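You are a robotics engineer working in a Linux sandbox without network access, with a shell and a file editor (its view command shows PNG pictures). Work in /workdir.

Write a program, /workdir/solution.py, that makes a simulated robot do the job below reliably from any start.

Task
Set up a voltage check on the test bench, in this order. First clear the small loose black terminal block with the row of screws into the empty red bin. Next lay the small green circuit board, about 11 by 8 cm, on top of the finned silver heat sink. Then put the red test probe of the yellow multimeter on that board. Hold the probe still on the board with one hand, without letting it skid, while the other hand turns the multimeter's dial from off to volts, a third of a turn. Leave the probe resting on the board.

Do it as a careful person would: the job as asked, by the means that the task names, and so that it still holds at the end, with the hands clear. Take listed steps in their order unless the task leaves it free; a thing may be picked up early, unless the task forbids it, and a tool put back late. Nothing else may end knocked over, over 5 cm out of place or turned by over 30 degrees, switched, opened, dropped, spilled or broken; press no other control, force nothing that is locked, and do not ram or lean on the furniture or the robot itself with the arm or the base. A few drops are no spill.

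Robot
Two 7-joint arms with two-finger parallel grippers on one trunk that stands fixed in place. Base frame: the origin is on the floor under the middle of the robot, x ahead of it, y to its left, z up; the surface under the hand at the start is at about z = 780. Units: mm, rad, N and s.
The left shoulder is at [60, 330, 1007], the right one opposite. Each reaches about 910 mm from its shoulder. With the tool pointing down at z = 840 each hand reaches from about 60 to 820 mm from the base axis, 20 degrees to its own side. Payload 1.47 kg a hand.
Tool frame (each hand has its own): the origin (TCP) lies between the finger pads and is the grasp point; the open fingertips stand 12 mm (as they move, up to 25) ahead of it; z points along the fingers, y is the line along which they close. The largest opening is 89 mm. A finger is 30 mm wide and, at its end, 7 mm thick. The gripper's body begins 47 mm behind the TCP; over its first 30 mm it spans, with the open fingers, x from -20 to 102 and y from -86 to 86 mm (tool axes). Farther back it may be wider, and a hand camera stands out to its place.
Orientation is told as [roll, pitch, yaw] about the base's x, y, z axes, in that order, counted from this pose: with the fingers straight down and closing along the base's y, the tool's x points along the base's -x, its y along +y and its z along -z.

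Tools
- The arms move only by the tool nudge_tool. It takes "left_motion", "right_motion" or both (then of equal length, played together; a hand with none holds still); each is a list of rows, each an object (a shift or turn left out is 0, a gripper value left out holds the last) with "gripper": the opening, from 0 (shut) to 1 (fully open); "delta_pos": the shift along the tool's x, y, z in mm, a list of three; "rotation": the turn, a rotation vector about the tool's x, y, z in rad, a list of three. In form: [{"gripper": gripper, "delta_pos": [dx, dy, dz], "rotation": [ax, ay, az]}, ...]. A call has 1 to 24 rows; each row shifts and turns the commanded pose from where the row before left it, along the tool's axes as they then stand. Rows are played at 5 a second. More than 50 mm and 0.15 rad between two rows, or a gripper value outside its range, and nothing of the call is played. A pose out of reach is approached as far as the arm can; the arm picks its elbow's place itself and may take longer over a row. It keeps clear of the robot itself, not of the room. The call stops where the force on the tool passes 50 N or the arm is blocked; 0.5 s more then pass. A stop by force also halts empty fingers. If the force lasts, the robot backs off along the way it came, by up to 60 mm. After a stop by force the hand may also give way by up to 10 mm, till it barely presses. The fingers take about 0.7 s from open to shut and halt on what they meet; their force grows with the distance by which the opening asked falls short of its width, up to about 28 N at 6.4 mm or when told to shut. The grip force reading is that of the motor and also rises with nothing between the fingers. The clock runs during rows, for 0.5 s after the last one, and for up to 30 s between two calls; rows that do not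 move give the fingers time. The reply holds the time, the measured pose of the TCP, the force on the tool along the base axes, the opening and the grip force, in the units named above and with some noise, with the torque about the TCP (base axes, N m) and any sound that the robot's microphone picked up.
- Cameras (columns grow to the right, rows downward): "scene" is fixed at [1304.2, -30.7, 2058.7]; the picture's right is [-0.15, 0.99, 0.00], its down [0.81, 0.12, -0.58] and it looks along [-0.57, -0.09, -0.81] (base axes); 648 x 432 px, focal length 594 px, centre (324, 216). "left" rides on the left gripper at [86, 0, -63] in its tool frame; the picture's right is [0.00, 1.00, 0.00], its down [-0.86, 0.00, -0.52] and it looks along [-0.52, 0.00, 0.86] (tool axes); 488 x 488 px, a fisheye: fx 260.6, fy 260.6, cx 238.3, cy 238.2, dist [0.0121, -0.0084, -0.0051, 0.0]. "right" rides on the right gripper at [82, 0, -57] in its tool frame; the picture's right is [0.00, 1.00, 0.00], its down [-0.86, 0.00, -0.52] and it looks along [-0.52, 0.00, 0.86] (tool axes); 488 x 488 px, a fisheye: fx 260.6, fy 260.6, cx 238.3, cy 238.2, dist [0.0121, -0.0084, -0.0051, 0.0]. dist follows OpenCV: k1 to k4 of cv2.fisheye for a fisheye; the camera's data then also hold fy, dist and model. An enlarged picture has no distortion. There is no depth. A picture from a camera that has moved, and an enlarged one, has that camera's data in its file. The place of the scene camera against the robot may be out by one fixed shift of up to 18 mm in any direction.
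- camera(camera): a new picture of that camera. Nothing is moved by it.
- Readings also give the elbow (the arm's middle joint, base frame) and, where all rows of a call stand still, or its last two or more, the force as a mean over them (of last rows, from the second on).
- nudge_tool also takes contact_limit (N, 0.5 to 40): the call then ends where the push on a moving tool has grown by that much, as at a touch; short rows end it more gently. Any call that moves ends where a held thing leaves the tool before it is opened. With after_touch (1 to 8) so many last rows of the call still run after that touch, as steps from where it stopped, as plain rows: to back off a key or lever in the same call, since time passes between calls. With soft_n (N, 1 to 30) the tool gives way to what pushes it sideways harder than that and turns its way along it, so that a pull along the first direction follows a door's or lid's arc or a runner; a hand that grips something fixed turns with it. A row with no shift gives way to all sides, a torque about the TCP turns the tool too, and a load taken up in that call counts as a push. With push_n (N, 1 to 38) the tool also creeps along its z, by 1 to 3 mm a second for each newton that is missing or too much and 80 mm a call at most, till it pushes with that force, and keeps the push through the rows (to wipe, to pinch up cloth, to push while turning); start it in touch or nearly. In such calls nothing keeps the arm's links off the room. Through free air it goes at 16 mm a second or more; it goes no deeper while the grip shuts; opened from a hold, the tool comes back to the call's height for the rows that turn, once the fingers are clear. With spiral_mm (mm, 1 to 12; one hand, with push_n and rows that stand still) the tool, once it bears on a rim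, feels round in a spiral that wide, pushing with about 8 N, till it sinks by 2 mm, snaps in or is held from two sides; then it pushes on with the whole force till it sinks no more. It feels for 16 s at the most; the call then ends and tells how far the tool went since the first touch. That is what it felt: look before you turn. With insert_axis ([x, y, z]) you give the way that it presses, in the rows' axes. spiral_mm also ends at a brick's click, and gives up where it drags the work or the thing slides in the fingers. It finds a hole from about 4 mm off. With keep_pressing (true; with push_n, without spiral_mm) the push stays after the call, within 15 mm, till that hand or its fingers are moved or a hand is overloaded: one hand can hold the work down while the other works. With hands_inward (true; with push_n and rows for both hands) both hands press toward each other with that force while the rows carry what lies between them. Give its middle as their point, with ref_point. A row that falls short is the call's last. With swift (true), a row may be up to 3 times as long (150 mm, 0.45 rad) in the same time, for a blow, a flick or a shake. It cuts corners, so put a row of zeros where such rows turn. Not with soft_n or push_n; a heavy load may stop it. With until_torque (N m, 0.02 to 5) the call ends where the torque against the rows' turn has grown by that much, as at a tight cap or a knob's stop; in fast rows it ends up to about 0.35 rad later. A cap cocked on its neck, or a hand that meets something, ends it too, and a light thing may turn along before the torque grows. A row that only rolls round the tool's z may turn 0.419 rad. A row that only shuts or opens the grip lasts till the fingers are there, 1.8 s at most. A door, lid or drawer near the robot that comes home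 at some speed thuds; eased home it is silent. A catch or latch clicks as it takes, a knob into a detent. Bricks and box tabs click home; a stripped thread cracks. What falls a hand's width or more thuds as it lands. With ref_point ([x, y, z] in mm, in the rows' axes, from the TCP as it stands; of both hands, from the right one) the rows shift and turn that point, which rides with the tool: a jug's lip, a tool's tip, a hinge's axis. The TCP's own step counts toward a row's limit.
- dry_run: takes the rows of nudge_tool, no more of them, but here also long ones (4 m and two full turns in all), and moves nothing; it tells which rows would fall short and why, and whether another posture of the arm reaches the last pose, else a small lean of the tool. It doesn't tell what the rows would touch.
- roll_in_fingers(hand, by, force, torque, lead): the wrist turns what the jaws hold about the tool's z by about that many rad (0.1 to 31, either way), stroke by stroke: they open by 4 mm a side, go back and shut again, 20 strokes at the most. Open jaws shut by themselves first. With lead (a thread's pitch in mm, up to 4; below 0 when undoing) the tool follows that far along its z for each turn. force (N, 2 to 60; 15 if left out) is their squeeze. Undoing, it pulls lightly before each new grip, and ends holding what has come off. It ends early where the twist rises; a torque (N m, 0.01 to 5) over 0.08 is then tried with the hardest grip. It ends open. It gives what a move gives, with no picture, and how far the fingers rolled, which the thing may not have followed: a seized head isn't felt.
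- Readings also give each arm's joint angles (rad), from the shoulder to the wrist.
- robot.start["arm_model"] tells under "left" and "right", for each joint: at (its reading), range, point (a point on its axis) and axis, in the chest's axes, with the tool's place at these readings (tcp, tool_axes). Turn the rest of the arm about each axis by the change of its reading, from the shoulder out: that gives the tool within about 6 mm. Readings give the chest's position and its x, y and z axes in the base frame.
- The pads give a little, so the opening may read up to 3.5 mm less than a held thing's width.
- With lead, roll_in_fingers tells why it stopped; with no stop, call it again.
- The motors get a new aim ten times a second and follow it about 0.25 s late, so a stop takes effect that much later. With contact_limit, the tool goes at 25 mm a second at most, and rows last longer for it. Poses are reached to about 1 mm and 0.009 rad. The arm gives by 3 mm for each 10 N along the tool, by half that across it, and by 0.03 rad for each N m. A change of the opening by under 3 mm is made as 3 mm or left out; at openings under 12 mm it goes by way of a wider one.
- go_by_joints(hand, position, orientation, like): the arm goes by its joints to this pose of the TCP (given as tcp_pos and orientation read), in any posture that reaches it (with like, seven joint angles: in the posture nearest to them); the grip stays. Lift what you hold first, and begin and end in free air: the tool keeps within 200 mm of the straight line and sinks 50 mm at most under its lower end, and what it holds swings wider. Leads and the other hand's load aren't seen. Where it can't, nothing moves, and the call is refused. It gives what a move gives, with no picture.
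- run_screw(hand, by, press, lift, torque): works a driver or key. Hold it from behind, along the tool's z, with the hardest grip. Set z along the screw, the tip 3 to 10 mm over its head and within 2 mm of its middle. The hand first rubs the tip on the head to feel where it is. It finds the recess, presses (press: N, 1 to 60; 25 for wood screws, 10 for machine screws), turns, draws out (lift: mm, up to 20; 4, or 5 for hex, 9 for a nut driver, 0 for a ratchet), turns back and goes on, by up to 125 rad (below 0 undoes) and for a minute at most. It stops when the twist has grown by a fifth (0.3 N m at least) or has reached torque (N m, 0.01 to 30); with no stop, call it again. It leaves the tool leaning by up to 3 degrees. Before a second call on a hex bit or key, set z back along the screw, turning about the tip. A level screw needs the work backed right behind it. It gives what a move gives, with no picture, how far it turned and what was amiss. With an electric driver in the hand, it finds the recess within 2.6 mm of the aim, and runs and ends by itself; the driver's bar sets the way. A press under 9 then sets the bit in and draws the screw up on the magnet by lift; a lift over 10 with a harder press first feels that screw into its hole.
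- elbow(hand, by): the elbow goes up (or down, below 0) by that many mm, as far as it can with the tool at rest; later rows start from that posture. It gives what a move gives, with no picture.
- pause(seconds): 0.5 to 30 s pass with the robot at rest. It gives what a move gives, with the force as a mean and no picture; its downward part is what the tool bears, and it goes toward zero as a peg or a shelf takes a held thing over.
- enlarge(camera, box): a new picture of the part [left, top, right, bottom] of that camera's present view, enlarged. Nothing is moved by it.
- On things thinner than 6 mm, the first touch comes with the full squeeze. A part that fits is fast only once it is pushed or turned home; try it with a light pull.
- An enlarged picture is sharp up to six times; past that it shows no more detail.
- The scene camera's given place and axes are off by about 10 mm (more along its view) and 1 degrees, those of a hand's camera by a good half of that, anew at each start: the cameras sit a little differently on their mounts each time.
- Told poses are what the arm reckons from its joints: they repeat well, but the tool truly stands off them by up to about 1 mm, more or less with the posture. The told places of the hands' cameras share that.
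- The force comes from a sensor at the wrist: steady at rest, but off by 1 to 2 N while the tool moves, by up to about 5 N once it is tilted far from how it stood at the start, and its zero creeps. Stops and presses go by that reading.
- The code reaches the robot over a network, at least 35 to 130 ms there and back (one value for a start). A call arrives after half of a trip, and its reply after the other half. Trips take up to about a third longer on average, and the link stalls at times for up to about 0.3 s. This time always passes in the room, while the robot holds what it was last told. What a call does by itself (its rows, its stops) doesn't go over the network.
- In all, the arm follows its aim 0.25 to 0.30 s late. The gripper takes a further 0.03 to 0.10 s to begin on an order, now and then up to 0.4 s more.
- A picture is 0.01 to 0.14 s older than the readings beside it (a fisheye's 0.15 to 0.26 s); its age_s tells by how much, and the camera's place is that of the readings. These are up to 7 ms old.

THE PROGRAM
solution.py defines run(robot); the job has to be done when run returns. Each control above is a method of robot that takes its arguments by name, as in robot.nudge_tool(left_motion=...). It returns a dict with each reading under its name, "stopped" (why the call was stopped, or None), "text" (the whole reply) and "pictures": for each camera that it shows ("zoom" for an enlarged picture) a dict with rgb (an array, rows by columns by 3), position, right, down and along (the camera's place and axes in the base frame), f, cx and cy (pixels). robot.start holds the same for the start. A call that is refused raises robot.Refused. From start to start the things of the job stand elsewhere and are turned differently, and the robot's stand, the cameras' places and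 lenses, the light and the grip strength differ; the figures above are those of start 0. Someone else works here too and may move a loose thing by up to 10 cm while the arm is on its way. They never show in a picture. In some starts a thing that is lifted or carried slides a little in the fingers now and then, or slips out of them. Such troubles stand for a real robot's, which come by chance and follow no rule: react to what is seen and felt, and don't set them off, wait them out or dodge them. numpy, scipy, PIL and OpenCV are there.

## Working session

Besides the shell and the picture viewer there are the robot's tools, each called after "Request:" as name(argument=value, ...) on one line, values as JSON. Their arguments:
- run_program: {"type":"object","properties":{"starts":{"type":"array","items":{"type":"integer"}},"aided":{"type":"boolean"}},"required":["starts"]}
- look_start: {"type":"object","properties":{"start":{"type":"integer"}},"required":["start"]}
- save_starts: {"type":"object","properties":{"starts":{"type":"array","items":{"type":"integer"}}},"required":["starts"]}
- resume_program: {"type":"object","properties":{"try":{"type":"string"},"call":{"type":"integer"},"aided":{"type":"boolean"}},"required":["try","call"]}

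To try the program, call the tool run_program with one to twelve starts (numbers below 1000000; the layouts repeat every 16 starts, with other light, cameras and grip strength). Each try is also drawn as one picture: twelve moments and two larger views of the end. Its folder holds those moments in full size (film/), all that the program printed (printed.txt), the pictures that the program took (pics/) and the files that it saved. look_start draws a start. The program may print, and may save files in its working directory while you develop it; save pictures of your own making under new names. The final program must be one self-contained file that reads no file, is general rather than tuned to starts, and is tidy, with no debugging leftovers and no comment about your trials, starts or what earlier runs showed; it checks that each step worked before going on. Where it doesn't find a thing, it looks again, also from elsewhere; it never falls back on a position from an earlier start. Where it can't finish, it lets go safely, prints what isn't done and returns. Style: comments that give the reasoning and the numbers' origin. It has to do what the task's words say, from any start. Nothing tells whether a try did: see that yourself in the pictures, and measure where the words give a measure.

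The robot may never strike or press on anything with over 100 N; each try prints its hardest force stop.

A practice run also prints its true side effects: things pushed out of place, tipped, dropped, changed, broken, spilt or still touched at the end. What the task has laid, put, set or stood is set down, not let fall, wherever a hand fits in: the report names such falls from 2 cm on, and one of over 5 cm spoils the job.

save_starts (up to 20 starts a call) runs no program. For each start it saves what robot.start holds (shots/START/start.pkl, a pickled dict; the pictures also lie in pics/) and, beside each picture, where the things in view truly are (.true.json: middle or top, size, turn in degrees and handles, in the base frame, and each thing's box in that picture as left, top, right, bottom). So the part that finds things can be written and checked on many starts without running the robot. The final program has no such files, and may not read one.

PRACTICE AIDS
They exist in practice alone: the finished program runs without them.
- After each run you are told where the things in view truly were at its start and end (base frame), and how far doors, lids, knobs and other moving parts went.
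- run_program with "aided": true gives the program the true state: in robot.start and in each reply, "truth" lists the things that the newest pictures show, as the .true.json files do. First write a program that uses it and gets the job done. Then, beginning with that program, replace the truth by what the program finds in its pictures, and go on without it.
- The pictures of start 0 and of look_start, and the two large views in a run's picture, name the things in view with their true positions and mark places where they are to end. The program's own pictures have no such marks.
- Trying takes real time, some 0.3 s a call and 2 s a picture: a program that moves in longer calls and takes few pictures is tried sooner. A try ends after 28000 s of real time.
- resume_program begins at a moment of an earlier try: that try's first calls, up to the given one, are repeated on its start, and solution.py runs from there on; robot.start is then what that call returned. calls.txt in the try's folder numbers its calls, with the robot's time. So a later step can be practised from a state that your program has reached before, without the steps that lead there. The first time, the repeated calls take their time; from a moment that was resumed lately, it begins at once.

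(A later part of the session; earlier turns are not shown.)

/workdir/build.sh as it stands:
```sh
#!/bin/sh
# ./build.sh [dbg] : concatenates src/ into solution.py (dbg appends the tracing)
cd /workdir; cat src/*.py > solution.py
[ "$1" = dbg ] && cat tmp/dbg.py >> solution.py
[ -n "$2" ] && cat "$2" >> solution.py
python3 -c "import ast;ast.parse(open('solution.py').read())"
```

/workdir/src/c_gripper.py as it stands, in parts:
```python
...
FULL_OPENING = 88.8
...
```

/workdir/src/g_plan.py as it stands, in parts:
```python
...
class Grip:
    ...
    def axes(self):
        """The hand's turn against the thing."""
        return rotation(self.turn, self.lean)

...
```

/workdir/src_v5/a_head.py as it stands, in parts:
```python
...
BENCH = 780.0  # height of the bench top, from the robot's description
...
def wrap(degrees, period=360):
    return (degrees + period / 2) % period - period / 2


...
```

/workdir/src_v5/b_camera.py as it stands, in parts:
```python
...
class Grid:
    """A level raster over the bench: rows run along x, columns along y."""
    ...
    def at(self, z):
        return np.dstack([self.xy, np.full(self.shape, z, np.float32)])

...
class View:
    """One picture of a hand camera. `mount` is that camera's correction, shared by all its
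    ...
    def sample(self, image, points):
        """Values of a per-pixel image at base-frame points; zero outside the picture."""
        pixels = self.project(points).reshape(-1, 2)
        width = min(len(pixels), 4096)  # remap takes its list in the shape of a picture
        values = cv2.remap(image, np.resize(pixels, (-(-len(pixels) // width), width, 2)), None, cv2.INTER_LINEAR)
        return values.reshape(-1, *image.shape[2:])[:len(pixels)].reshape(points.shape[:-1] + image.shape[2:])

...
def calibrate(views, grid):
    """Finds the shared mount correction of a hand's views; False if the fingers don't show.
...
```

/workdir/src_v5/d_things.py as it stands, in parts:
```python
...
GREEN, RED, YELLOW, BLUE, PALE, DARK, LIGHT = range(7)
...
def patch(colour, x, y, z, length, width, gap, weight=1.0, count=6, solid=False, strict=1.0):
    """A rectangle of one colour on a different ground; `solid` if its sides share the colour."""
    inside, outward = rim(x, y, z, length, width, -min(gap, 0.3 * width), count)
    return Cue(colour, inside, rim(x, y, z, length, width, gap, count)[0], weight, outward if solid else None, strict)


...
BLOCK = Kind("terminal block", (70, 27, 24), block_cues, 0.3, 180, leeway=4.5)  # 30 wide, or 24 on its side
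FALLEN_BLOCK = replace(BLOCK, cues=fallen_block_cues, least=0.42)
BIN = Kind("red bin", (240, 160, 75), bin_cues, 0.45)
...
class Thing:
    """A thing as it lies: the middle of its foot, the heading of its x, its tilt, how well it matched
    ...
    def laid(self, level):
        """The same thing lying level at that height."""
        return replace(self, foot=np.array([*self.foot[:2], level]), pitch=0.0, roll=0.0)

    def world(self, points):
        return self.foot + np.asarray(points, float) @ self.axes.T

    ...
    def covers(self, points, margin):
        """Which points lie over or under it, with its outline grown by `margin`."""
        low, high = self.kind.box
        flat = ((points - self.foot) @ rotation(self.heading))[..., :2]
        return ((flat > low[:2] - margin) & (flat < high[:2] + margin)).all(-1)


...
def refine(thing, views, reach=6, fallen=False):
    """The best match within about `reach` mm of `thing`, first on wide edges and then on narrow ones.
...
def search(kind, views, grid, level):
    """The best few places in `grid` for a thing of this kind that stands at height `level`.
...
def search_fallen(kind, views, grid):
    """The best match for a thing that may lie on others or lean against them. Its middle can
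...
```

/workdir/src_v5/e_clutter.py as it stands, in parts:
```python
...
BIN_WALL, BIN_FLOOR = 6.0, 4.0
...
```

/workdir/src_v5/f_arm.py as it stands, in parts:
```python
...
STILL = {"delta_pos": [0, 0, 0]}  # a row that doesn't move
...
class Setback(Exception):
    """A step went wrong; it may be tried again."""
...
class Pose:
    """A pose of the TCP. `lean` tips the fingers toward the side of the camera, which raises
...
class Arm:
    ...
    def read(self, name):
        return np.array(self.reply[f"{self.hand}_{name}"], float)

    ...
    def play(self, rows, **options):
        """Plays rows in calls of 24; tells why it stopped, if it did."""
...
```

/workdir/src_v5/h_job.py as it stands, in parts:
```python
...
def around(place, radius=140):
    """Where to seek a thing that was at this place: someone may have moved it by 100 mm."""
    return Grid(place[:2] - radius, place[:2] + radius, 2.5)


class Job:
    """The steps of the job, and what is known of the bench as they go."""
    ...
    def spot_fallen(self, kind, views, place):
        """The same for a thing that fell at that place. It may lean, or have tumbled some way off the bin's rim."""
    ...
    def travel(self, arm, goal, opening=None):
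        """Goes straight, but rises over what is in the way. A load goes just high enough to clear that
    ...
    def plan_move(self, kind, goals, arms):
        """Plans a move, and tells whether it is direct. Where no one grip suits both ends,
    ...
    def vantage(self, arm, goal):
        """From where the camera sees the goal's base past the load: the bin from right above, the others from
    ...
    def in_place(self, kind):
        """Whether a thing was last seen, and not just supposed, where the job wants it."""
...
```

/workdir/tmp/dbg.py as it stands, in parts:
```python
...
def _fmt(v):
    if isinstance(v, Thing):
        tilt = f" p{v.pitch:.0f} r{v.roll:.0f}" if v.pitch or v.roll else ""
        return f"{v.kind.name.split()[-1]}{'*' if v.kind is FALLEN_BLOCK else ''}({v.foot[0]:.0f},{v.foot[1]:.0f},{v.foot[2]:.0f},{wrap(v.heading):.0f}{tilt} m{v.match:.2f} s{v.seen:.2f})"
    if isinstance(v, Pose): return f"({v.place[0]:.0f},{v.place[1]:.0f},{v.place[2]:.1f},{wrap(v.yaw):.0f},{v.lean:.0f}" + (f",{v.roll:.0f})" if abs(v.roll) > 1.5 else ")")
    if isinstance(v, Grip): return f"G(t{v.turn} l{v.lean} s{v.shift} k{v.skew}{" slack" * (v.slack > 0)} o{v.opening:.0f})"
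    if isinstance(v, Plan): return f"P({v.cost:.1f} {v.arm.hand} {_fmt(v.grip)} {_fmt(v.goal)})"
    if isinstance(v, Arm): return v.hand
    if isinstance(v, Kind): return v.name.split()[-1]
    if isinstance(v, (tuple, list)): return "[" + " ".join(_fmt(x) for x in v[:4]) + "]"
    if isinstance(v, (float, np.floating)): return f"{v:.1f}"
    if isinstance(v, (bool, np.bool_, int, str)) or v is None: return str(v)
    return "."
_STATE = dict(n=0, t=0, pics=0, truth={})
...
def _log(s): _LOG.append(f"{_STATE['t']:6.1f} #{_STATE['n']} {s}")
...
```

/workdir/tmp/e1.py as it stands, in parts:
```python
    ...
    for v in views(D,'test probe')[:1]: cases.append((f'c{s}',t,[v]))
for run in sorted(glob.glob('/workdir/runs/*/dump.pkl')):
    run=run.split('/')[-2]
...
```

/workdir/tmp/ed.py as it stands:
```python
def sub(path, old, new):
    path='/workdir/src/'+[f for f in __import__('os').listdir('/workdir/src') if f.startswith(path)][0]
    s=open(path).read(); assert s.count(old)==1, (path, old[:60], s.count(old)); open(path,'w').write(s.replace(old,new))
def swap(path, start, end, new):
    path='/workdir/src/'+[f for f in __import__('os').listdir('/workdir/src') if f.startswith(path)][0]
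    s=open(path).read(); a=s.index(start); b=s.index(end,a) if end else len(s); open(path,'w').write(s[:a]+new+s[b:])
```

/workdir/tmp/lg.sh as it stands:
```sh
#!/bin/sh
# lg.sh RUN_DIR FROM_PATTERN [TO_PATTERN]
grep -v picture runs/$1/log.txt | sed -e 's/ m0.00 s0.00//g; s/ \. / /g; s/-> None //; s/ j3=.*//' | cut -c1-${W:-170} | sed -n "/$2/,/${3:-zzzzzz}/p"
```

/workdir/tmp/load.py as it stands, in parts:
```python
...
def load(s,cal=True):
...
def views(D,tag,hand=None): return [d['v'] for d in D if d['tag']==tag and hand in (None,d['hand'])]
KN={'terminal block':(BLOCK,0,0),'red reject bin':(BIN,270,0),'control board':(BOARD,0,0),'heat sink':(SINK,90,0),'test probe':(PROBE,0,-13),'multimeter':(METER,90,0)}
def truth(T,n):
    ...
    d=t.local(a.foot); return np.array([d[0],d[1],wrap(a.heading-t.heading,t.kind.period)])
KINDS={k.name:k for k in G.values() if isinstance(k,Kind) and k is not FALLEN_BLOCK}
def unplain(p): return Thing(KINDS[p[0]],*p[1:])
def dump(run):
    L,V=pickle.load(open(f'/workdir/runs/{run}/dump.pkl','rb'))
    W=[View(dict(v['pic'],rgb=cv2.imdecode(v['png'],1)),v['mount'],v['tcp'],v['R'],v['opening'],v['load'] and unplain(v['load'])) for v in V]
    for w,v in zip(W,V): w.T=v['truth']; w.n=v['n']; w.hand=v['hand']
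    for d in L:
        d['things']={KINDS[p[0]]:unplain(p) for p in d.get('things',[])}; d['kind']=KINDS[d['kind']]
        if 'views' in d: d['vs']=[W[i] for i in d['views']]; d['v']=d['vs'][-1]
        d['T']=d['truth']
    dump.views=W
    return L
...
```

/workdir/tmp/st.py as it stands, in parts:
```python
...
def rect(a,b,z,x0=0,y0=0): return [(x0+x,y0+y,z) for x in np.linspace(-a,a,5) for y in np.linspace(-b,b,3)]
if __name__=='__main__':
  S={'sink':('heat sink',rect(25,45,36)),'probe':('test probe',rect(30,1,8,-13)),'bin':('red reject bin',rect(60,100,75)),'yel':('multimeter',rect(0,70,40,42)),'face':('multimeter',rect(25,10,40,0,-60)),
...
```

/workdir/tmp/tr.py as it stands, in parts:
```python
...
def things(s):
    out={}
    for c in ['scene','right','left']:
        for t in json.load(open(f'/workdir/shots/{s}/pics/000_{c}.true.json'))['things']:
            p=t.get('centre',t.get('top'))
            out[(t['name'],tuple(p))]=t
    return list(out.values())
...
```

```bash
cd /workdir; W=170 tmp/lg.sh 027_start232 plan_move STOP | head -20; grep -l "fallen block" runs/*/log.txt | tr '\n' ' '; grep -h "fallen block" runs/*/log.txt | cut -c1-120 | head -70
```

```text
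  39.2 #22 plan_move [block [left right]] -> [P(1.0 right G(t180 l10 s0 k0 o49) block(535,-515,784,-82)) True] 
  60.0 #24 find [block right] -> block(768,-222,780,3 m0.65 s1.00) TRUE [770, -223, 792] -177
  60.0 #25 plan_move [block [right]] -> [P(0.9 right G(t180 l10 s0 k0 o49) block(535,-515,784,-82)) True] 
  60.0 #25 drag_clear [right block] -> False 
  66.5 #27 confirm [block right] -> True block(769,-222,780,4 m0.67 s1.00)
  71.0 #29 feel [(765,-222,810.8,-176,10) 4] -> False right at (765,-223,809.5,-177,10) o48.8 F[ 0.6  0.2 -0.1]
  72.5 #30 set_fingers [0] right at (765,-222,811.0,-177,10) o30.0 F[ 0.8 -0.4  2.1]
  73.7 #31 lift [right] 
  78.0 #32 STOP stopped in row 18 (right hand): the held thing left the tool; the commanded pose is now the measured one
  82.1 #36 plan_move [block [left right]] -> [P(8.5 right G(t180 l17 s-34 k15 o48) block(535,-515,784,-82)) True] 
 101.2 #47 fallen block(618,-534,788,123 m0.47 s1.00) TRUE [619, -537, 796] -58 cpu 3
 101.2 #47 fallen block*(618,-533,796,123 m0.88 s1.00) TRUE [619, -537, 796] -58 cpu 2
 101.2 #47 find [block right] -> block*(616,-536,780,123 m0.55 s1.00) TRUE [619, -537, 796] -58
 101.2 #48 plan_move [block [left right]] -> [P(5.7 right G(t0 l17 s24 k30 o70) block(537,-530,784,98)) True] 
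 126.5 #59 fallen block(618,-535,786,123 m0.47 s1.00) TRUE [619, -537, 796] -58 cpu 3
 126.5 #59 fallen block*(619,-536,792,123 m0.92 s1.00) TRUE [619, -537, 796] -58 cpu 2
 126.5 #59 find [block right] -> block*(616,-535,780,123 m0.73 s1.00) TRUE [619, -537, 796] -58
 126.5 #60 plan_move [block [right]] -> [P(6.0 right G(t0 l17 s24 k30 o60) block(537,-530,784,98)) True] 
 126.5 #61 plan_move [board [left right]] -> [P(0.9 right G(t180 l0 s0 k0 o89) board(419,-184,816,47)) True] 
 138.2 #63 find [board right] -> board(619,-209,780,-0 m0.76 s1.00) TRUE [620, -210, 790] 0
runs/017_start114/log.txt runs/017_start116/log.txt runs/017_start125/log.txt runs/018_start114/log.txt runs/019_start115/log.txt runs/019_start121/log.txt runs/019_start124/log.txt runs/019_start126/log.txt runs/020_start126/log.txt runs/023_start140/log.txt runs/023_start142/log.txt runs/024_start140/log.txt runs/024_start146/log.txt runs/025_start159/log.txt runs/025_start163/log.txt runs/027_start195/log.txt runs/027_start232/log.txt runs/027_start248/log.txt   92.8 #48 fallen block(423,-239,800,15 m0.24 s1.00) TRUE [424, -236, 792] 14 cpu 2
  92.8 #48 fallen block*(423,-242,790,27 m0.18 s1.00) TRUE [424, -236, 792] 14 cpu 1
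 163.1 #84 fallen block(423,-237,782,16 m0.30 s1.00) TRUE [424, -236, 792] 14 cpu 2
 207.4 #109 fallen block(523,-557,785,117 m0.37 s1.00) TRUE [521, -558, 795] 116 cpu 2
 229.1 #121 fallen block(522,-556,786,117 m0.32 s1.00) TRUE [521, -558, 795] 116 cpu 2
 255.4 #137 fallen block(521,-556,785,116 m0.32 s1.00) TRUE [521, -558, 795] 116 cpu 2
  98.4 #48 fallen block(690,-359,776,69 m0.67 s1.00) TRUE [688, -360, 792] 69 cpu 2
 126.9 #61 fallen block(689,-360,780,69 m0.66 s1.00) TRUE [688, -360, 792] 69 cpu 2
 179.8 #86 fallen block(703,-577,779,66 m0.71 s1.00) TRUE [704, -578, 792] 66 cpu 2
 202.0 #98 fallen block(704,-577,779,66 m0.75 s1.00) TRUE [704, -578, 792] 66 cpu 2
  95.8 #48 fallen block(668,-714,777,-15 m0.53 s1.00) TRUE [665, -714, 792] 165 cpu 2
 118.9 #60 fallen block(666,-714,780,165 m0.70 s1.00) TRUE [665, -714, 792] 165 cpu 2
 162.8 #84 fallen block(600,-384,781,158 m0.44 s1.00) TRUE [600, -383, 792] 158 cpu 2
 184.4 #96 fallen block(601,-383,782,158 m0.42 s1.00) TRUE [600, -383, 792] 158 cpu 2
 484.0 #39 fallen block(534,-383,792,120 m0.31 s1.00) TRUE [533, -384, 799] 120 cpu 2
 508.4 #55 fallen block(533,-384,791,120 m0.33 s1.00) TRUE [533, -384, 799] 120 cpu 2
 101.1 #48 fallen block(606,-355,786,105 m0.37 s1.00) TRUE [603, -354, 795] -75 cpu 3
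 101.1 #48 fallen block*(604,-355,785,104 m0.58 s1.00) TRUE [603, -354, 795] -75 cpu 2
 132.7 #61 fallen block(605,-355,786,104 m0.30 s1.00) TRUE [603, -354, 795] -75 cpu 2
 132.7 #61 fallen block*(604,-355,785,105 m0.55 s1.00) TRUE [603, -354, 795] -75 cpu 1
  97.2 #47 fallen block(562,-449,784,-2 m0.65 s1.00) TRUE [562, -449, 796] -1 cpu 2
  97.2 #47 fallen block*(562,-450,784,-1 m0.60 s1.00) TRUE [562, -449, 796] -1 cpu 2
 120.9 #59 fallen block(562,-450,785,-1 m0.66 s1.00) TRUE [562, -449, 796] -1 cpu 2
 120.9 #59 fallen block*(561,-451,783,-2 m0.48 s1.00) TRUE [562, -449, 796] -1 cpu 2
  99.1 #48 fallen block(762,-507,808,91 m0.22 s1.00) TRUE [762, -506, 795] -88 cpu 3
  99.1 #48 fallen block*(758,-499,778,86 m0.37 s1.00) TRUE [762, -506, 795] -88 cpu 2
 166.8 #83 fallen block(765,-506,788,92 m0.36 s1.00) TRUE [762, -506, 795] -88 cpu 2
 166.8 #83 fallen block*(763,-506,788,92 m0.59 s1.00) TRUE [762, -506, 795] -88 cpu 2
  97.8 #48 fallen block(582,-553,788,25 m0.33 s1.00) TRUE [581, -550, 795] 26 cpu 2
  97.8 #48 fallen block*(581,-551,787,25 m0.60 s1.00) TRUE [581, -550, 795] 26 cpu 2
 124.4 #60 fallen block(581,-552,786,25 m0.33 s1.00) TRUE [581, -550, 795] 26 cpu 3
 124.4 #60 fallen block*(581,-551,785,25 m0.59 s1.00) TRUE [581, -550, 795] 26 cpu 2
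 156.3 #76 fallen block(499,-601,785,24 m0.26 s1.00) TRUE [499, -600, 795] 25 cpu 3
 156.3 #76 fallen block*(490,-603,777,24 m0.53 s1.00) TRUE [499, -600, 795] 25 cpu 2
 183.5 #88 fallen block(499,-602,785,24 m0.36 s1.00) TRUE [499, -600, 795] 25 cpu 2
 183.5 #88 fallen block*(499,-600,785,25 m0.60 s1.00) TRUE [499, -600, 795] 25 cpu 2
 400.9 #26 fallen block(560,324,787,101 m0.23 s1.00) TRUE [479, -383, 799] 60 cpu 4
 400.9 #26 fallen block*(770,512,782,0 m0.30 s1.00) TRUE [479, -383, 799] 60 cpu 3
 408.9 #28 fallen block(669,547,852,96 m0.35 s1.00) TRUE [479, -383, 799] 60 cpu 4
 408.9 #28 fallen block*(668,494,825,2 m0.28 s1.00) TRUE [479, -383, 799] 60 cpu 3
 446.2 #41 fallen block(701,584,856,96 m0.32 s1.00) TRUE [479, -383, 799] 60 cpu 3
 446.2 #41 fallen block*(805,533,841,1 m0.26 s1.00) TRUE [479, -383, 799] 60 cpu 2
 473.4 #54 fallen block(688,627,781,98 m0.25 s1.00) TRUE [479, -383, 799] 60 cpu 3
 473.4 #54 fallen block*(840,542,828,1 m0.29 s1.00) TRUE [479, -383, 799] 60 cpu 2
 527.3 #78 fallen block(691,586,780,95 m0.26 s1.00) TRUE [479, -383, 799] 60 cpu 4
 527.3 #78 fallen block*(1031,408,836,159 m0.33 s0.83) TRUE [479, -383, 799] 60 cpu 3
 543.8 #81 fallen block(653,-903,836,94 m0.30 s1.00) TRUE [479, -383, 799] 60 cpu 4
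 543.8 #81 fallen block*(830,-986,781,10 m0.33 s0.39) TRUE [479, -383, 799] 60 cpu 3
 560.2 #84 fallen block(1011,528,798,-2 m0.24 s0.85) TRUE [479, -383, 799] 60 cpu 4
 560.2 #84 fallen block*(991,527,828,-2 m0.50 s0.78) TRUE [479, -383, 799] 60 cpu 3
 119.2 #59 fallen block(496,-565,785,8 m0.66 s1.00) TRUE [497, -565, 796] 8 cpu 3
 119.2 #59 fallen block*(496,-566,785,8 m0.57 s1.00) TRUE [497, -565, 796] 8 cpu 2
 145.3 #71 fallen block(496,-565,785,8 m0.64 s1.00) TRUE [497, -565, 796] 8 cpu 3
 145.3 #71 fallen block*(496,-566,785,8 m0.59 s1.00) TRUE [497, -565, 796] 8 cpu 2
 107.2 #50 fallen block(483,-386,783,120 m0.69 s1.00) TRUE [483, -386, 796] 120 cpu 3
 107.2 #50 fallen block*(483,-385,783,121 m0.55 s1.00) TRUE [483, -386, 796] 120 cpu 2
 138.3 #66 fallen block(475,-337,783,120 m0.61 s1.00) TRUE [475, -337, 796] 120 cpu 3
 138.3 #66 fallen block*(475,-337,783,121 m0.50 s1.00) TRUE [475, -337, 796] 120 cpu 2
 170.5 #79 fallen block(476,-337,783,120 m0.71 s1.00) TRUE [475, -337, 796] 120 cpu 3
 170.5 #79 fallen block*(476,-337,784,121 m0.60 s1.00) TRUE [475, -337, 796] 120 cpu 2
  96.9 #47 fallen block(663,-455,780,123 m0.64 s1.00) TRUE [664, -456, 792] -57 cpu 3
  96.9 #47 fallen block*(664,-456,782,123 m0.62 s1.00) TRUE [664, -456, 792] -57 cpu 2
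 105.8 #48 fallen block(559,-361,784,100 m0.81 s1.00) TRUE [559, -361, 796] 100 cpu 3
 105.8 #48 fallen block*(558,-360,790,101 m0.77 s1.00) TRUE [559, -361, 796] 100 cpu 2
 137.1 #61 fallen block(560,-361,783,100 m0.72 s1.00) TRUE [559, -361, 796] 100 cpu 3
 137.1 #61 fallen block*(561,-360,786,99 m0.59 s1.00) TRUE [559, -361, 796] 100 cpu 2
  98.5 #49 fallen block(509,-537,783,37 m0.67 s1.00) TRUE [509, -536, 796] -143 cpu 2
  98.5 #49 fallen block*(509,-538,785,37 m0.75 s1.00) TRUE [509, -536, 796] -143 cpu 2
 138.5 #72 fallen block(508,-538,783,33 m0.67 s1.00) TRUE [508, -537, 796] -147 cpu 4
 138.5 #72 fallen block*(509,-539,785,33 m0.75 s1.00) TRUE [508, -537, 796] -147 cpu 2
```

```bash
cd /workdir/tmp; cat > plain.py <<'E'
"""views of a try that ran without the debug dump"""
from load import *
import json
from PIL import Image
def pic(run,name):
    d=json.load(open(f'/workdir/runs/{run}/pics/{name}.json')); d['rgb']=np.array(Image.open(f'/workdir/runs/{run}/pics/{name}.png').convert('RGB')); return d
def cam(d): return np.array(d['position']), Rotation.from_matrix(np.column_stack([d[k] for k in('right','down','along')])).as_matrix()
def plain(run,hand,start):
    S=pickle.load(open(f'/workdir/shots/{start}/start.pkl','rb'))
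    P=Pose(np.array(S[hand+'_tcp_pos']),*np.degrees(S[hand+'_orientation'])[::-1]); c,A=cam(S['pictures'][hand])
    off=(c-P.place)@P.axes; rel=P.axes.T@A; mount=np.zeros(6); out={}
    for f in sorted(glob.glob(f'/workdir/runs/{run}/pics/*_{hand}.png'))[1:]:
        n=os.path.basename(f)[:-4]; d=pic(run,n); c,A=cam(d); R=A@rel.T
        out[int(n[:3])]=View(d,mount,c-R@off,R,88.8)
    calibrate(list(out.values())[:4],Grid((300,-750),(950,480),1.25))
    return out
E
cat > fb_data.py <<'E'
from plain import *
cases=[]
def pack(v): return (dict(rgb=v.rgb,position=v.told_place,right=v.told_axes[:,0],down=v.told_axes[:,1],along=v.told_axes[:,2],f=v.focal[0],fy=v.focal[1],cx=v.centre[0],cy=v.centre[1],dist=v.dist,model='fisheye'),v.mount,v.tcp,v.tool_axes,v.opening)
V=plain('028_start312','right',312)
print(V[18].mount.round(3))
vs=[V[n] for n in (50,52,55,57,61)]
for v in vs: v.opening=49
cases.append(dict(run='312',views=[pack(v) for v in vs],true=[607,-467,799],yaw=-61,bin=([535,-514,784],-82),low=np.array([574-220,-462-220])))
for f in sorted(glob.glob('/workdir/runs/*/dump.pkl')):
    run=f.split('/')[-2]
    if 'fallen block' not in open(f.replace('dump.pkl','log.txt')).read(): continue
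    try: L=dump(run)
    except Exception as e: print(run,e); continue
    seen=set()
    for d in L:
        if d['call']=='fallen' and d['kind']==BLOCK and tuple(d['views']) not in seen:
            seen.add(tuple(d['views'])); t=d['T']['terminal block']; b=d['T']['red reject bin']
            cases.append(dict(run=run,views=[pack(v) for v in d['vs']],true=t['centre'],yaw=t['yaw'],bin=(b['top'],b['yaw']),low=d['grid']))
pickle.dump(cases,open('fb.pk','wb'))
tiles=[]
for i,c in enumerate(cases):
    print(i,c['run'],c['true'],c['yaw'],len(c['views']))
    if c['true'][2] in (795,799) and np.abs(np.array(c['true'][:2])-c['low']-220).max()<200:
        t=Thing(BLOCK,np.array([*c['true'][:2],c['true'][2]-15.]),c['yaw'])
        row=[]
        for p in c['views']:
            v=View(*p); row.append(v.sample(v.rgb,t.world(Grid((-50,-30),(50,30),0.5).at(28))))
        tiles.append(np.hstack(row))
tiles=tiles[::2][:8]
while len(tiles)%2: tiles.append(tiles[-1]*0)
im=np.vstack([np.hstack(tiles[i:i+2]) for i in range(0,len(tiles),2)])
Image.fromarray(im).save('m.png')
E
python3 fb_data.py
```

```text
[ 4.181e+00  2.623e+00  1.654e+00 -3.000e-03 -9.000e-03  2.000e-03]
0 312 [607, -467, 799] -61 5
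1 017_start114 [424.0, -236.0, 792.0] 14.0 5
2 017_start114 [424.0, -236.0, 792.0] 14.0 5
3 017_start114 [521.0, -558.0, 795.0] 116.0 5
4 017_start114 [521.0, -558.0, 795.0] 116.0 5
5 017_start114 [521.0, -558.0, 795.0] 116.0 5
6 017_start116 [688.0, -360.0, 792.0] 69.0 5
7 017_start116 [688.0, -360.0, 792.0] 69.0 5
8 017_start116 [704.0, -578.0, 792.0] 66.0 5
9 017_start116 [704.0, -578.0, 792.0] 66.0 5
10 017_start125 [665.0, -714.0, 792.0] 165.0 5
11 017_start125 [665.0, -714.0, 792.0] 165.0 5
12 017_start125 [600.0, -383.0, 792.0] 158.0 5
13 017_start125 [600.0, -383.0, 792.0] 158.0 5
14 018_start114 [533.0, -384.0, 799.0] 120.0 5
15 018_start114 [533.0, -384.0, 799.0] 120.0 5
16 019_start115 [603.0, -354.0, 795.0] -75.0 5
17 019_start115 [603.0, -354.0, 795.0] -75.0 5
18 019_start121 [562.0, -449.0, 796.0] -1.0 5
19 019_start121 [562.0, -449.0, 796.0] -1.0 5
20 019_start124 [762.0, -506.0, 795.0] -88.0 5
21 019_start124 [762.0, -506.0, 795.0] -88.0 5
22 019_start126 [581.0, -550.0, 795.0] 26.0 5
23 019_start126 [581.0, -550.0, 795.0] 26.0 5
24 019_start126 [499.0, -600.0, 795.0] 25.0 5
25 019_start126 [499.0, -600.0, 795.0] 25.0 5
26 020_start126 [479.0, -383.0, 799.0] 60.0 9
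27 020_start126 [479.0, -383.0, 799.0] 60.0 9
28 020_start126 [479.0, -383.0, 799.0] 60.0 5
29 020_start126 [479.0, -383.0, 799.0] 60.0 5
30 020_start126 [479.0, -383.0, 799.0] 60.0 9
31 020_start126 [479.0, -383.0, 799.0] 60.0 9
32 020_start126 [479.0, -383.0, 799.0] 60.0 9
33 023_start140 [497.0, -565.0, 796.0] 8.0 5
34 023_start140 [497.0, -565.0, 796.0] 8.0 5
35 023_start142 [483.0, -386.0, 796.0] 120.0 5
36 023_start142 [475.0, -337.0, 796.0] 120.0 5
37 023_start142 [475.0, -337.0, 796.0] 120.0 5
38 024_start140 [664.0, -456.0, 792.0] -57.0 5
39 024_start146 [559.0, -361.0, 796.0] 100.0 5
40 024_start146 [559.0, -361.0, 796.0] 100.0 5
41 025_start159 [509.0, -536.0, 796.0] -143.0 5
42 025_start159 [508.0, -537.0, 796.0] -147.0 5
43 025_start159 [510.0, -536.0, 796.0] -146.0 5
44 025_start163 [756.0, -382.0, 792.0] 5.0 5
45 027_start195 [545.0, -497.0, 796.0] 76.0 5
46 027_start195 [541.0, -502.0, 796.0] 69.0 5
47 027_start232 [619.0, -537.0, 796.0] -58.0 5
48 027_start232 [619.0, -537.0, 796.0] -58.0 5
49 027_start248 [668.0, -347.0, 792.0] 151.0 5
```

View /workdir/tmp/m.png

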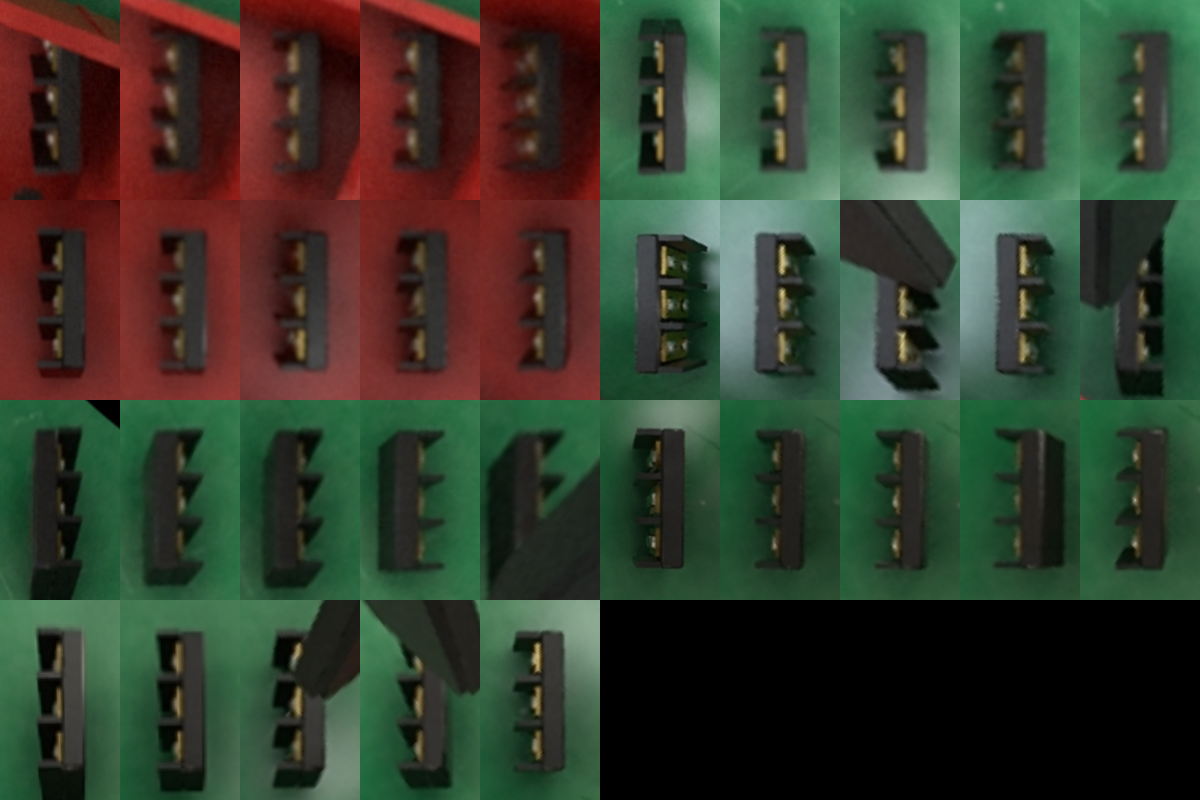

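```bash
cd /workdir/tmp; cat > fb_test.py <<'E'
from load import *
from multiprocessing import Pool
cases=pickle.load(open('fb.pk','rb'))
def comb(gap):
    outline = patch(DARK, 0, 0, 30, 68, 24, gap, 1.5, solid=True)
    outline.inside[:, 1] = np.maximum(outline.inside[:, 1], 5)
    return [outline] + [patch(YELLOW, x, -1, 28, 14, 4, min(gap,3) + 1, 0.2, 3) for x in (-22, 0, 22)]
def comb2(gap):
    outline = patch(DARK, 0, 0, 30, 68, 24, gap, 1.5, solid=True, strict=1.5)
    outline.inside[:, 1] = np.maximum(outline.inside[:, 1], 5)
    return [outline]
LOOKS=[BLOCK,FALLEN_BLOCK,replace(BLOCK,cues=comb,period=360),replace(BLOCK,cues=comb2,period=360)]
def one(i):
    c=cases[i]; vs=[View(*p) for p in c['views']]; grid=Grid(c['low'],c['low']+440,2.5); s=f"{i:2} {c['run'][-7:]:8}{c['true'][2]:.0f} "
    for k in LOOKS:
        t=search_fallen(k,vs,grid); t=refine(t.laid(BENCH),vs); e=np.linalg.norm(t.foot[:2]-c['true'][:2])
        s+=f"| {t.match:.2f} e{e:3.0f} a{wrap(t.heading-c['yaw'],180):3.0f} "
    return s
if __name__=='__main__':
    with Pool(2) as p:
        for s in p.imap(one,[0,1,3,4,6,14,15,16,17,18,20,21,22,23,24,25,27,28,29,35,39,44,47]): print(s,flush=True)
E
OMP_NUM_THREADS=1 timeout 560 python3 fb_test.py
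```

```text
 0 312     799 | 0.19 e  8 a -0 | 0.34 e  1 a  0 | 0.65 e  3 a -0 | 0.77 e  3 a  0 
 1 tart114 792 | 0.16 e  6 a 11 | 0.34 e295 a 79 | 0.35 e 66 a-89 | 0.56 e278 a 82 
 3 tart114 795 | 0.35 e  1 a  1 | 0.60 e  3 a  1 | 0.85 e  1 a  0 | 0.90 e  1 a  1 
 4 tart114 795 | 0.26 e  4 a  0 | 0.49 e  3 a  1 | 0.82 e  1 a -0 | 0.84 e  0 a -0 
 6 tart116 792 | 0.66 e  2 a  0 | 0.70 e  2 a  1 | 0.11 e208 a 12 | 0.48 e176 a 14 
14 tart114 799 | 0.24 e  7 a  0 | 0.42 e  7 a  1 | 0.74 e  2 a  0 | 0.81 e  2 a  0 
15 tart114 799 | 0.26 e  8 a -2 | 0.45 e  9 a -0 | 0.77 e  2 a -0 | 0.78 e  3 a -0 
16 tart115 795 | 0.35 e  1 a  0 | 0.59 e  2 a -0 | 0.73 e  2 a -0 | 0.74 e  2 a -1 
17 tart115 795 | 0.26 e  5 a -1 | 0.47 e  5 a -1 | 0.75 e  1 a -0 | 0.87 e  1 a -2 
18 tart121 796 | 0.62 e  0 a -1 | 0.70 e  1 a -0 | 0.63 e  6 a  0 | 0.76 e  1 a -1 
20 tart124 795 | 0.15 e  5 a  0 | 0.36 e  6 a -2 | 0.50 e  2 a -3 | 0.64 e  3 a -1 
21 tart124 795 | 0.31 e  1 a -1 | 0.52 e  2 a -1 | 0.72 e  1 a  1 | 0.75 e 10 a  3 
22 tart126 795 | 0.29 e  1 a -1 | 0.54 e  1 a -1 | 0.86 e  1 a -0 | 0.98 e  1 a -1 
23 tart126 795 | 0.28 e  4 a -1 | 0.56 e  2 a -1 | 0.83 e  1 a -0 | 0.88 e  1 a -0 
24 tart126 795 | 0.22 e  6 a -1 | 0.50 e  8 a -1 | 0.72 e  1 a  1 | 0.74 e  1 a  1 
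25 tart126 795 | 0.33 e  3 a  0 | 0.59 e  2 a  0 | 0.84 e  0 a  0 | 0.90 e  0 a  0 
27 tart126 799 | 0.08 e953 a 33 | -0.00 e900 a-62 | 0.20 e938 a 39 | 0.15 e935 a 49 
28 tart126 799 | 0.24 e990 a 35 | 0.02 e969 a-63 | 0.43 e1033 a 39 | 0.30 e924 a-47 
29 tart126 799 | 0.25 e1032 a 37 | -0.15 e998 a-66 | 0.35 e998 a-56 | 0.48 e912 a-56 
35 tart142 796 | 0.69 e  1 a -0 | 0.54 e  2 a  0 | 0.02 e255 a-16 | 0.53 e  1 a -0 
39 tart146 796 | 0.78 e  1 a -0 | 0.50 e  2 a -1 | 0.71 e  1 a -1 | 0.74 e  0 a -0 
44 tart163 792 | 0.69 e  1 a  0 | 0.61 e  2 a -0 | 0.46 e189 a 86 | 0.51 e205 a 88 
47 tart232 796 | 0.45 e  2 a  1 | 0.55 e  3 a  1 | 0.51 e  3 a  0 | 0.56 e  5 a  1 
```

```bash
cd /workdir/tmp; cat > fb_test2.py <<'E'
from fb_test import *
def two(i):
    c=cases[i]; vs=[View(*p) for p in c['views']]; b=Thing(BIN,np.array([*c['bin'][0][:2],780.]),c['bin'][1]+270)
    s=f"{i:2} {c['run'][-7:]:8}{c['true'][2]:.0f} "
    for k in LOOKS[:3]:
        ts=[t for rise in (0,14,28,42) for t in search(k,vs,around(b.foot,110),BENCH+rise) if b.covers(t.foot,-10)]
        s+=f"| {max([t.match for t in ts],default=-1):.2f} "
    return s
if __name__=='__main__':
    with Pool(2) as p:
        for s in p.imap(two,[0,1,3,4,6,8,10,12,16,17,20,22,24,38,44,49]): print(s,flush=True)
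E
OMP_NUM_THREADS=1 timeout 560 python3 fb_test2.py
```

```text
 0 312     799 | 0.23 | 0.41 | 0.65 
 1 tart114 792 | -1.00 | 0.01 | -1.00 
 3 tart114 795 | -1.00 | 0.07 | -1.00 
 4 tart114 795 | -1.00 | 0.05 | -1.00 
 6 tart116 792 | 0.01 | 0.01 | -1.00 
 8 tart116 792 | 0.06 | -1.00 | -1.00 
10 tart125 792 | -1.00 | -1.00 | -1.00 
12 tart125 792 | -1.00 | -1.00 | -1.00 
16 tart115 795 | -1.00 | -1.00 | -1.00 
17 tart115 795 | -1.00 | 0.03 | 0.04 
20 tart124 795 | -1.00 | -1.00 | -1.00 
22 tart126 795 | -1.00 | -1.00 | -1.00 
24 tart126 795 | -1.00 | -1.00 | -1.00 
38 tart140 792 | 0.12 | 0.05 | -1.00 
44 tart163 792 | -1.00 | -1.00 | -1.00 
49 tart248 792 | -1.00 | -1.00 | 0.01 
```

```bash
cd /workdir; cat > tmp/e2.py <<'E'
import sys; sys.path.insert(0,'/workdir/tmp')
from ed import sub, swap
swap('d','def fallen_block_cues','def board_cues','''def upturned_block_cues(gap):
    """On its face, the block is just a black bar."""
    return [patch(DARK, 0, 0, 24, 68, 24, gap, solid=True, strict=1.5)]


def toppled_block_cues(gap):
    """On its side it is a comb: only its back, 10 mm wide, is black throughout, and the plates show their edges."""
    body = patch(DARK, 0, 0, 30, 68, 24, gap, 1.5, solid=True)
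    body.inside[:, 1] = np.maximum(body.inside[:, 1], 5)
    return [body] + [patch(YELLOW, x, -1, 28, 14, 4, min(gap, 3) + 1, 0.2, 3) for x in (-22, 0, 22)]


''')
sub('d','''    period: int = 360
''','''    period: int = field(default=360, compare=False)
''')
sub('d','''FALLEN_BLOCK = replace(BLOCK, cues=fallen_block_cues, least=0.42)
''','''UPTURNED_BLOCK = replace(BLOCK, cues=upturned_block_cues, least=0.42)
TOPPLED_BLOCK = replace(BLOCK, cues=toppled_block_cues, least=0.48, period=360)
''')
sub('h','''        found = [search_fallen(looks, views, around(place, 220)) for looks in (kind, FALLEN_BLOCK) if looks == kind]
''','''        found = [search_fallen(looks, views, around(place, 220))
                 for looks in (kind, UPTURNED_BLOCK, TOPPLED_BLOCK) if looks == kind]
''')
sub('h','''    def discover(self, kind, views):''','''    def spot_in_bin(self, views):
        """The bin was empty, so anything black in it is the block, however it stands or leans; half the
        usual match will do. With its pose unknown, it is then left where it is."""
        home = self.things[BIN]
        thing = search_fallen(UPTURNED_BLOCK, views, around(home.foot, BIN.size[0] / 2))
        if thing.match <= thing.kind.least / 2 or not home.covers(thing.foot, -2 * BIN_WALL):
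            return False
        self.things[BLOCK] = thing.laid(BENCH)
        self.dropped.discard(BLOCK)
        return True

    def discover(self, kind, views):''')
sub('h','''            if not self.spot_fallen(kind, views, last):
''','''            if not (self.spot_fallen(kind, views, last) or kind is BLOCK and self.spot_in_bin(views)):
''')
sub('h','''            plan, direct = self.plan_move(kind, goals, self.arms if moved else [arm])
''','''            if self.settled(kind):
                return
            plan, direct = self.plan_move(kind, goals, self.arms if moved else [arm])
''')
sub('h','''        if self.in_place(kind) and (kind not in self.dropped or plan.cost > 4):
''','''        if self.in_place(kind) and plan.cost > 4:
''')
sub('h','''            there = self.things[BIN].covers(outline(thing), 0).all()
''','''            there = self.things[BIN].covers(thing.foot, -2 * BIN_WALL)
''')
sub('h','''        return there and thing.match > 0
''','''        return there and thing.match > 0

    def settled(self, kind):
        """Whether a thing needs no more moving."""
        return bool(self.clutter) and self.in_place(kind) and kind not in self.dropped
''')
sub('h','''        def settled(kind):
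            return self.clutter and self.in_place(kind) and kind not in self.dropped

''','')
for k in ('BLOCK','BOARD','PROBE'): sub('h',f' settled({k})',f' self.settled({k})')
E
python3 tmp/e2.py; sed -i "s/{'\*' if v.kind is FALLEN_BLOCK else ''}/{'*' * (v.kind is UPTURNED_BLOCK) + '#' * (v.kind is TOPPLED_BLOCK)}/" tmp/dbg.py; sed -i 's/and k is not FALLEN_BLOCK/and k is not UPTURNED_BLOCK and k is not TOPPLED_BLOCK/' tmp/load.py; grep -n FALLEN tmp/dbg.py tmp/load.py src/*.py; awk 'length>120{print FILENAME":"FNR": "length}' src/*.py; grep -n "settled" src/h_job.py
```

```text
395:            if self.settled(kind):
427:    def settled(self, kind):
532:                 ("put the terminal block into the bin", self.settled(BLOCK), lambda: self.move(BLOCK, BIN, in_bin)),
533:                 ("lay the board on the heat sink", self.settled(BOARD), lambda: self.move(BOARD, SINK, on_sink)),
534:                 ("leave the red probe on the board", self.settled(PROBE), lambda: self.move(PROBE, BOARD, on_board)),
```

```bash
cd /workdir; cat > tmp/x_slip.py <<'E'


# ---- practice harness: opens the fingers somewhere along a carry, to try the recovery
_DROPS = {"terminal block": 2, "circuit board": 1, "red probe": 1}
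_aim = Job.aim
def _dropping_aim(self, arm, base, goals, goal):
    kind = arm.grip.kind
    if _DROPS[kind.name] > 0:
        _DROPS[kind.name] -= 1
        rng = np.random.default_rng(int(abs(self.robot.start["right_tcp_pos"][0] * 10 + self.left.mount[0] * 1e4)) + _STATE["n"])
        rows = []
        arm.go = lambda *goals, opening=None, step=45: rows.extend(arm.rows(goals, step))
        self.travel(arm, self.vantage(arm, goal))
        del arm.go
        n = int(len(rows) * rng.uniform(0.55 if kind == BLOCK else 0.2, 0.95)) + 1
        rows = rows[:n + 1]
        rows[max(0, len(rows) - 3)]["gripper"] = min(1, arm.grip.release / FULL_OPENING)
        arm.play(rows + [STILL])
        _log(f"DROP at {_fmt(arm.grip.load(arm.pose))}")
        raise Setback(f"dropped the {kind.name} on purpose")
    return _aim(self, arm, base, goals, goal)
Job.aim = _dropping_aim
E
./build.sh dbg tmp/x_slip.py; python3 -c "import solution"
```

```text
(no output)
```

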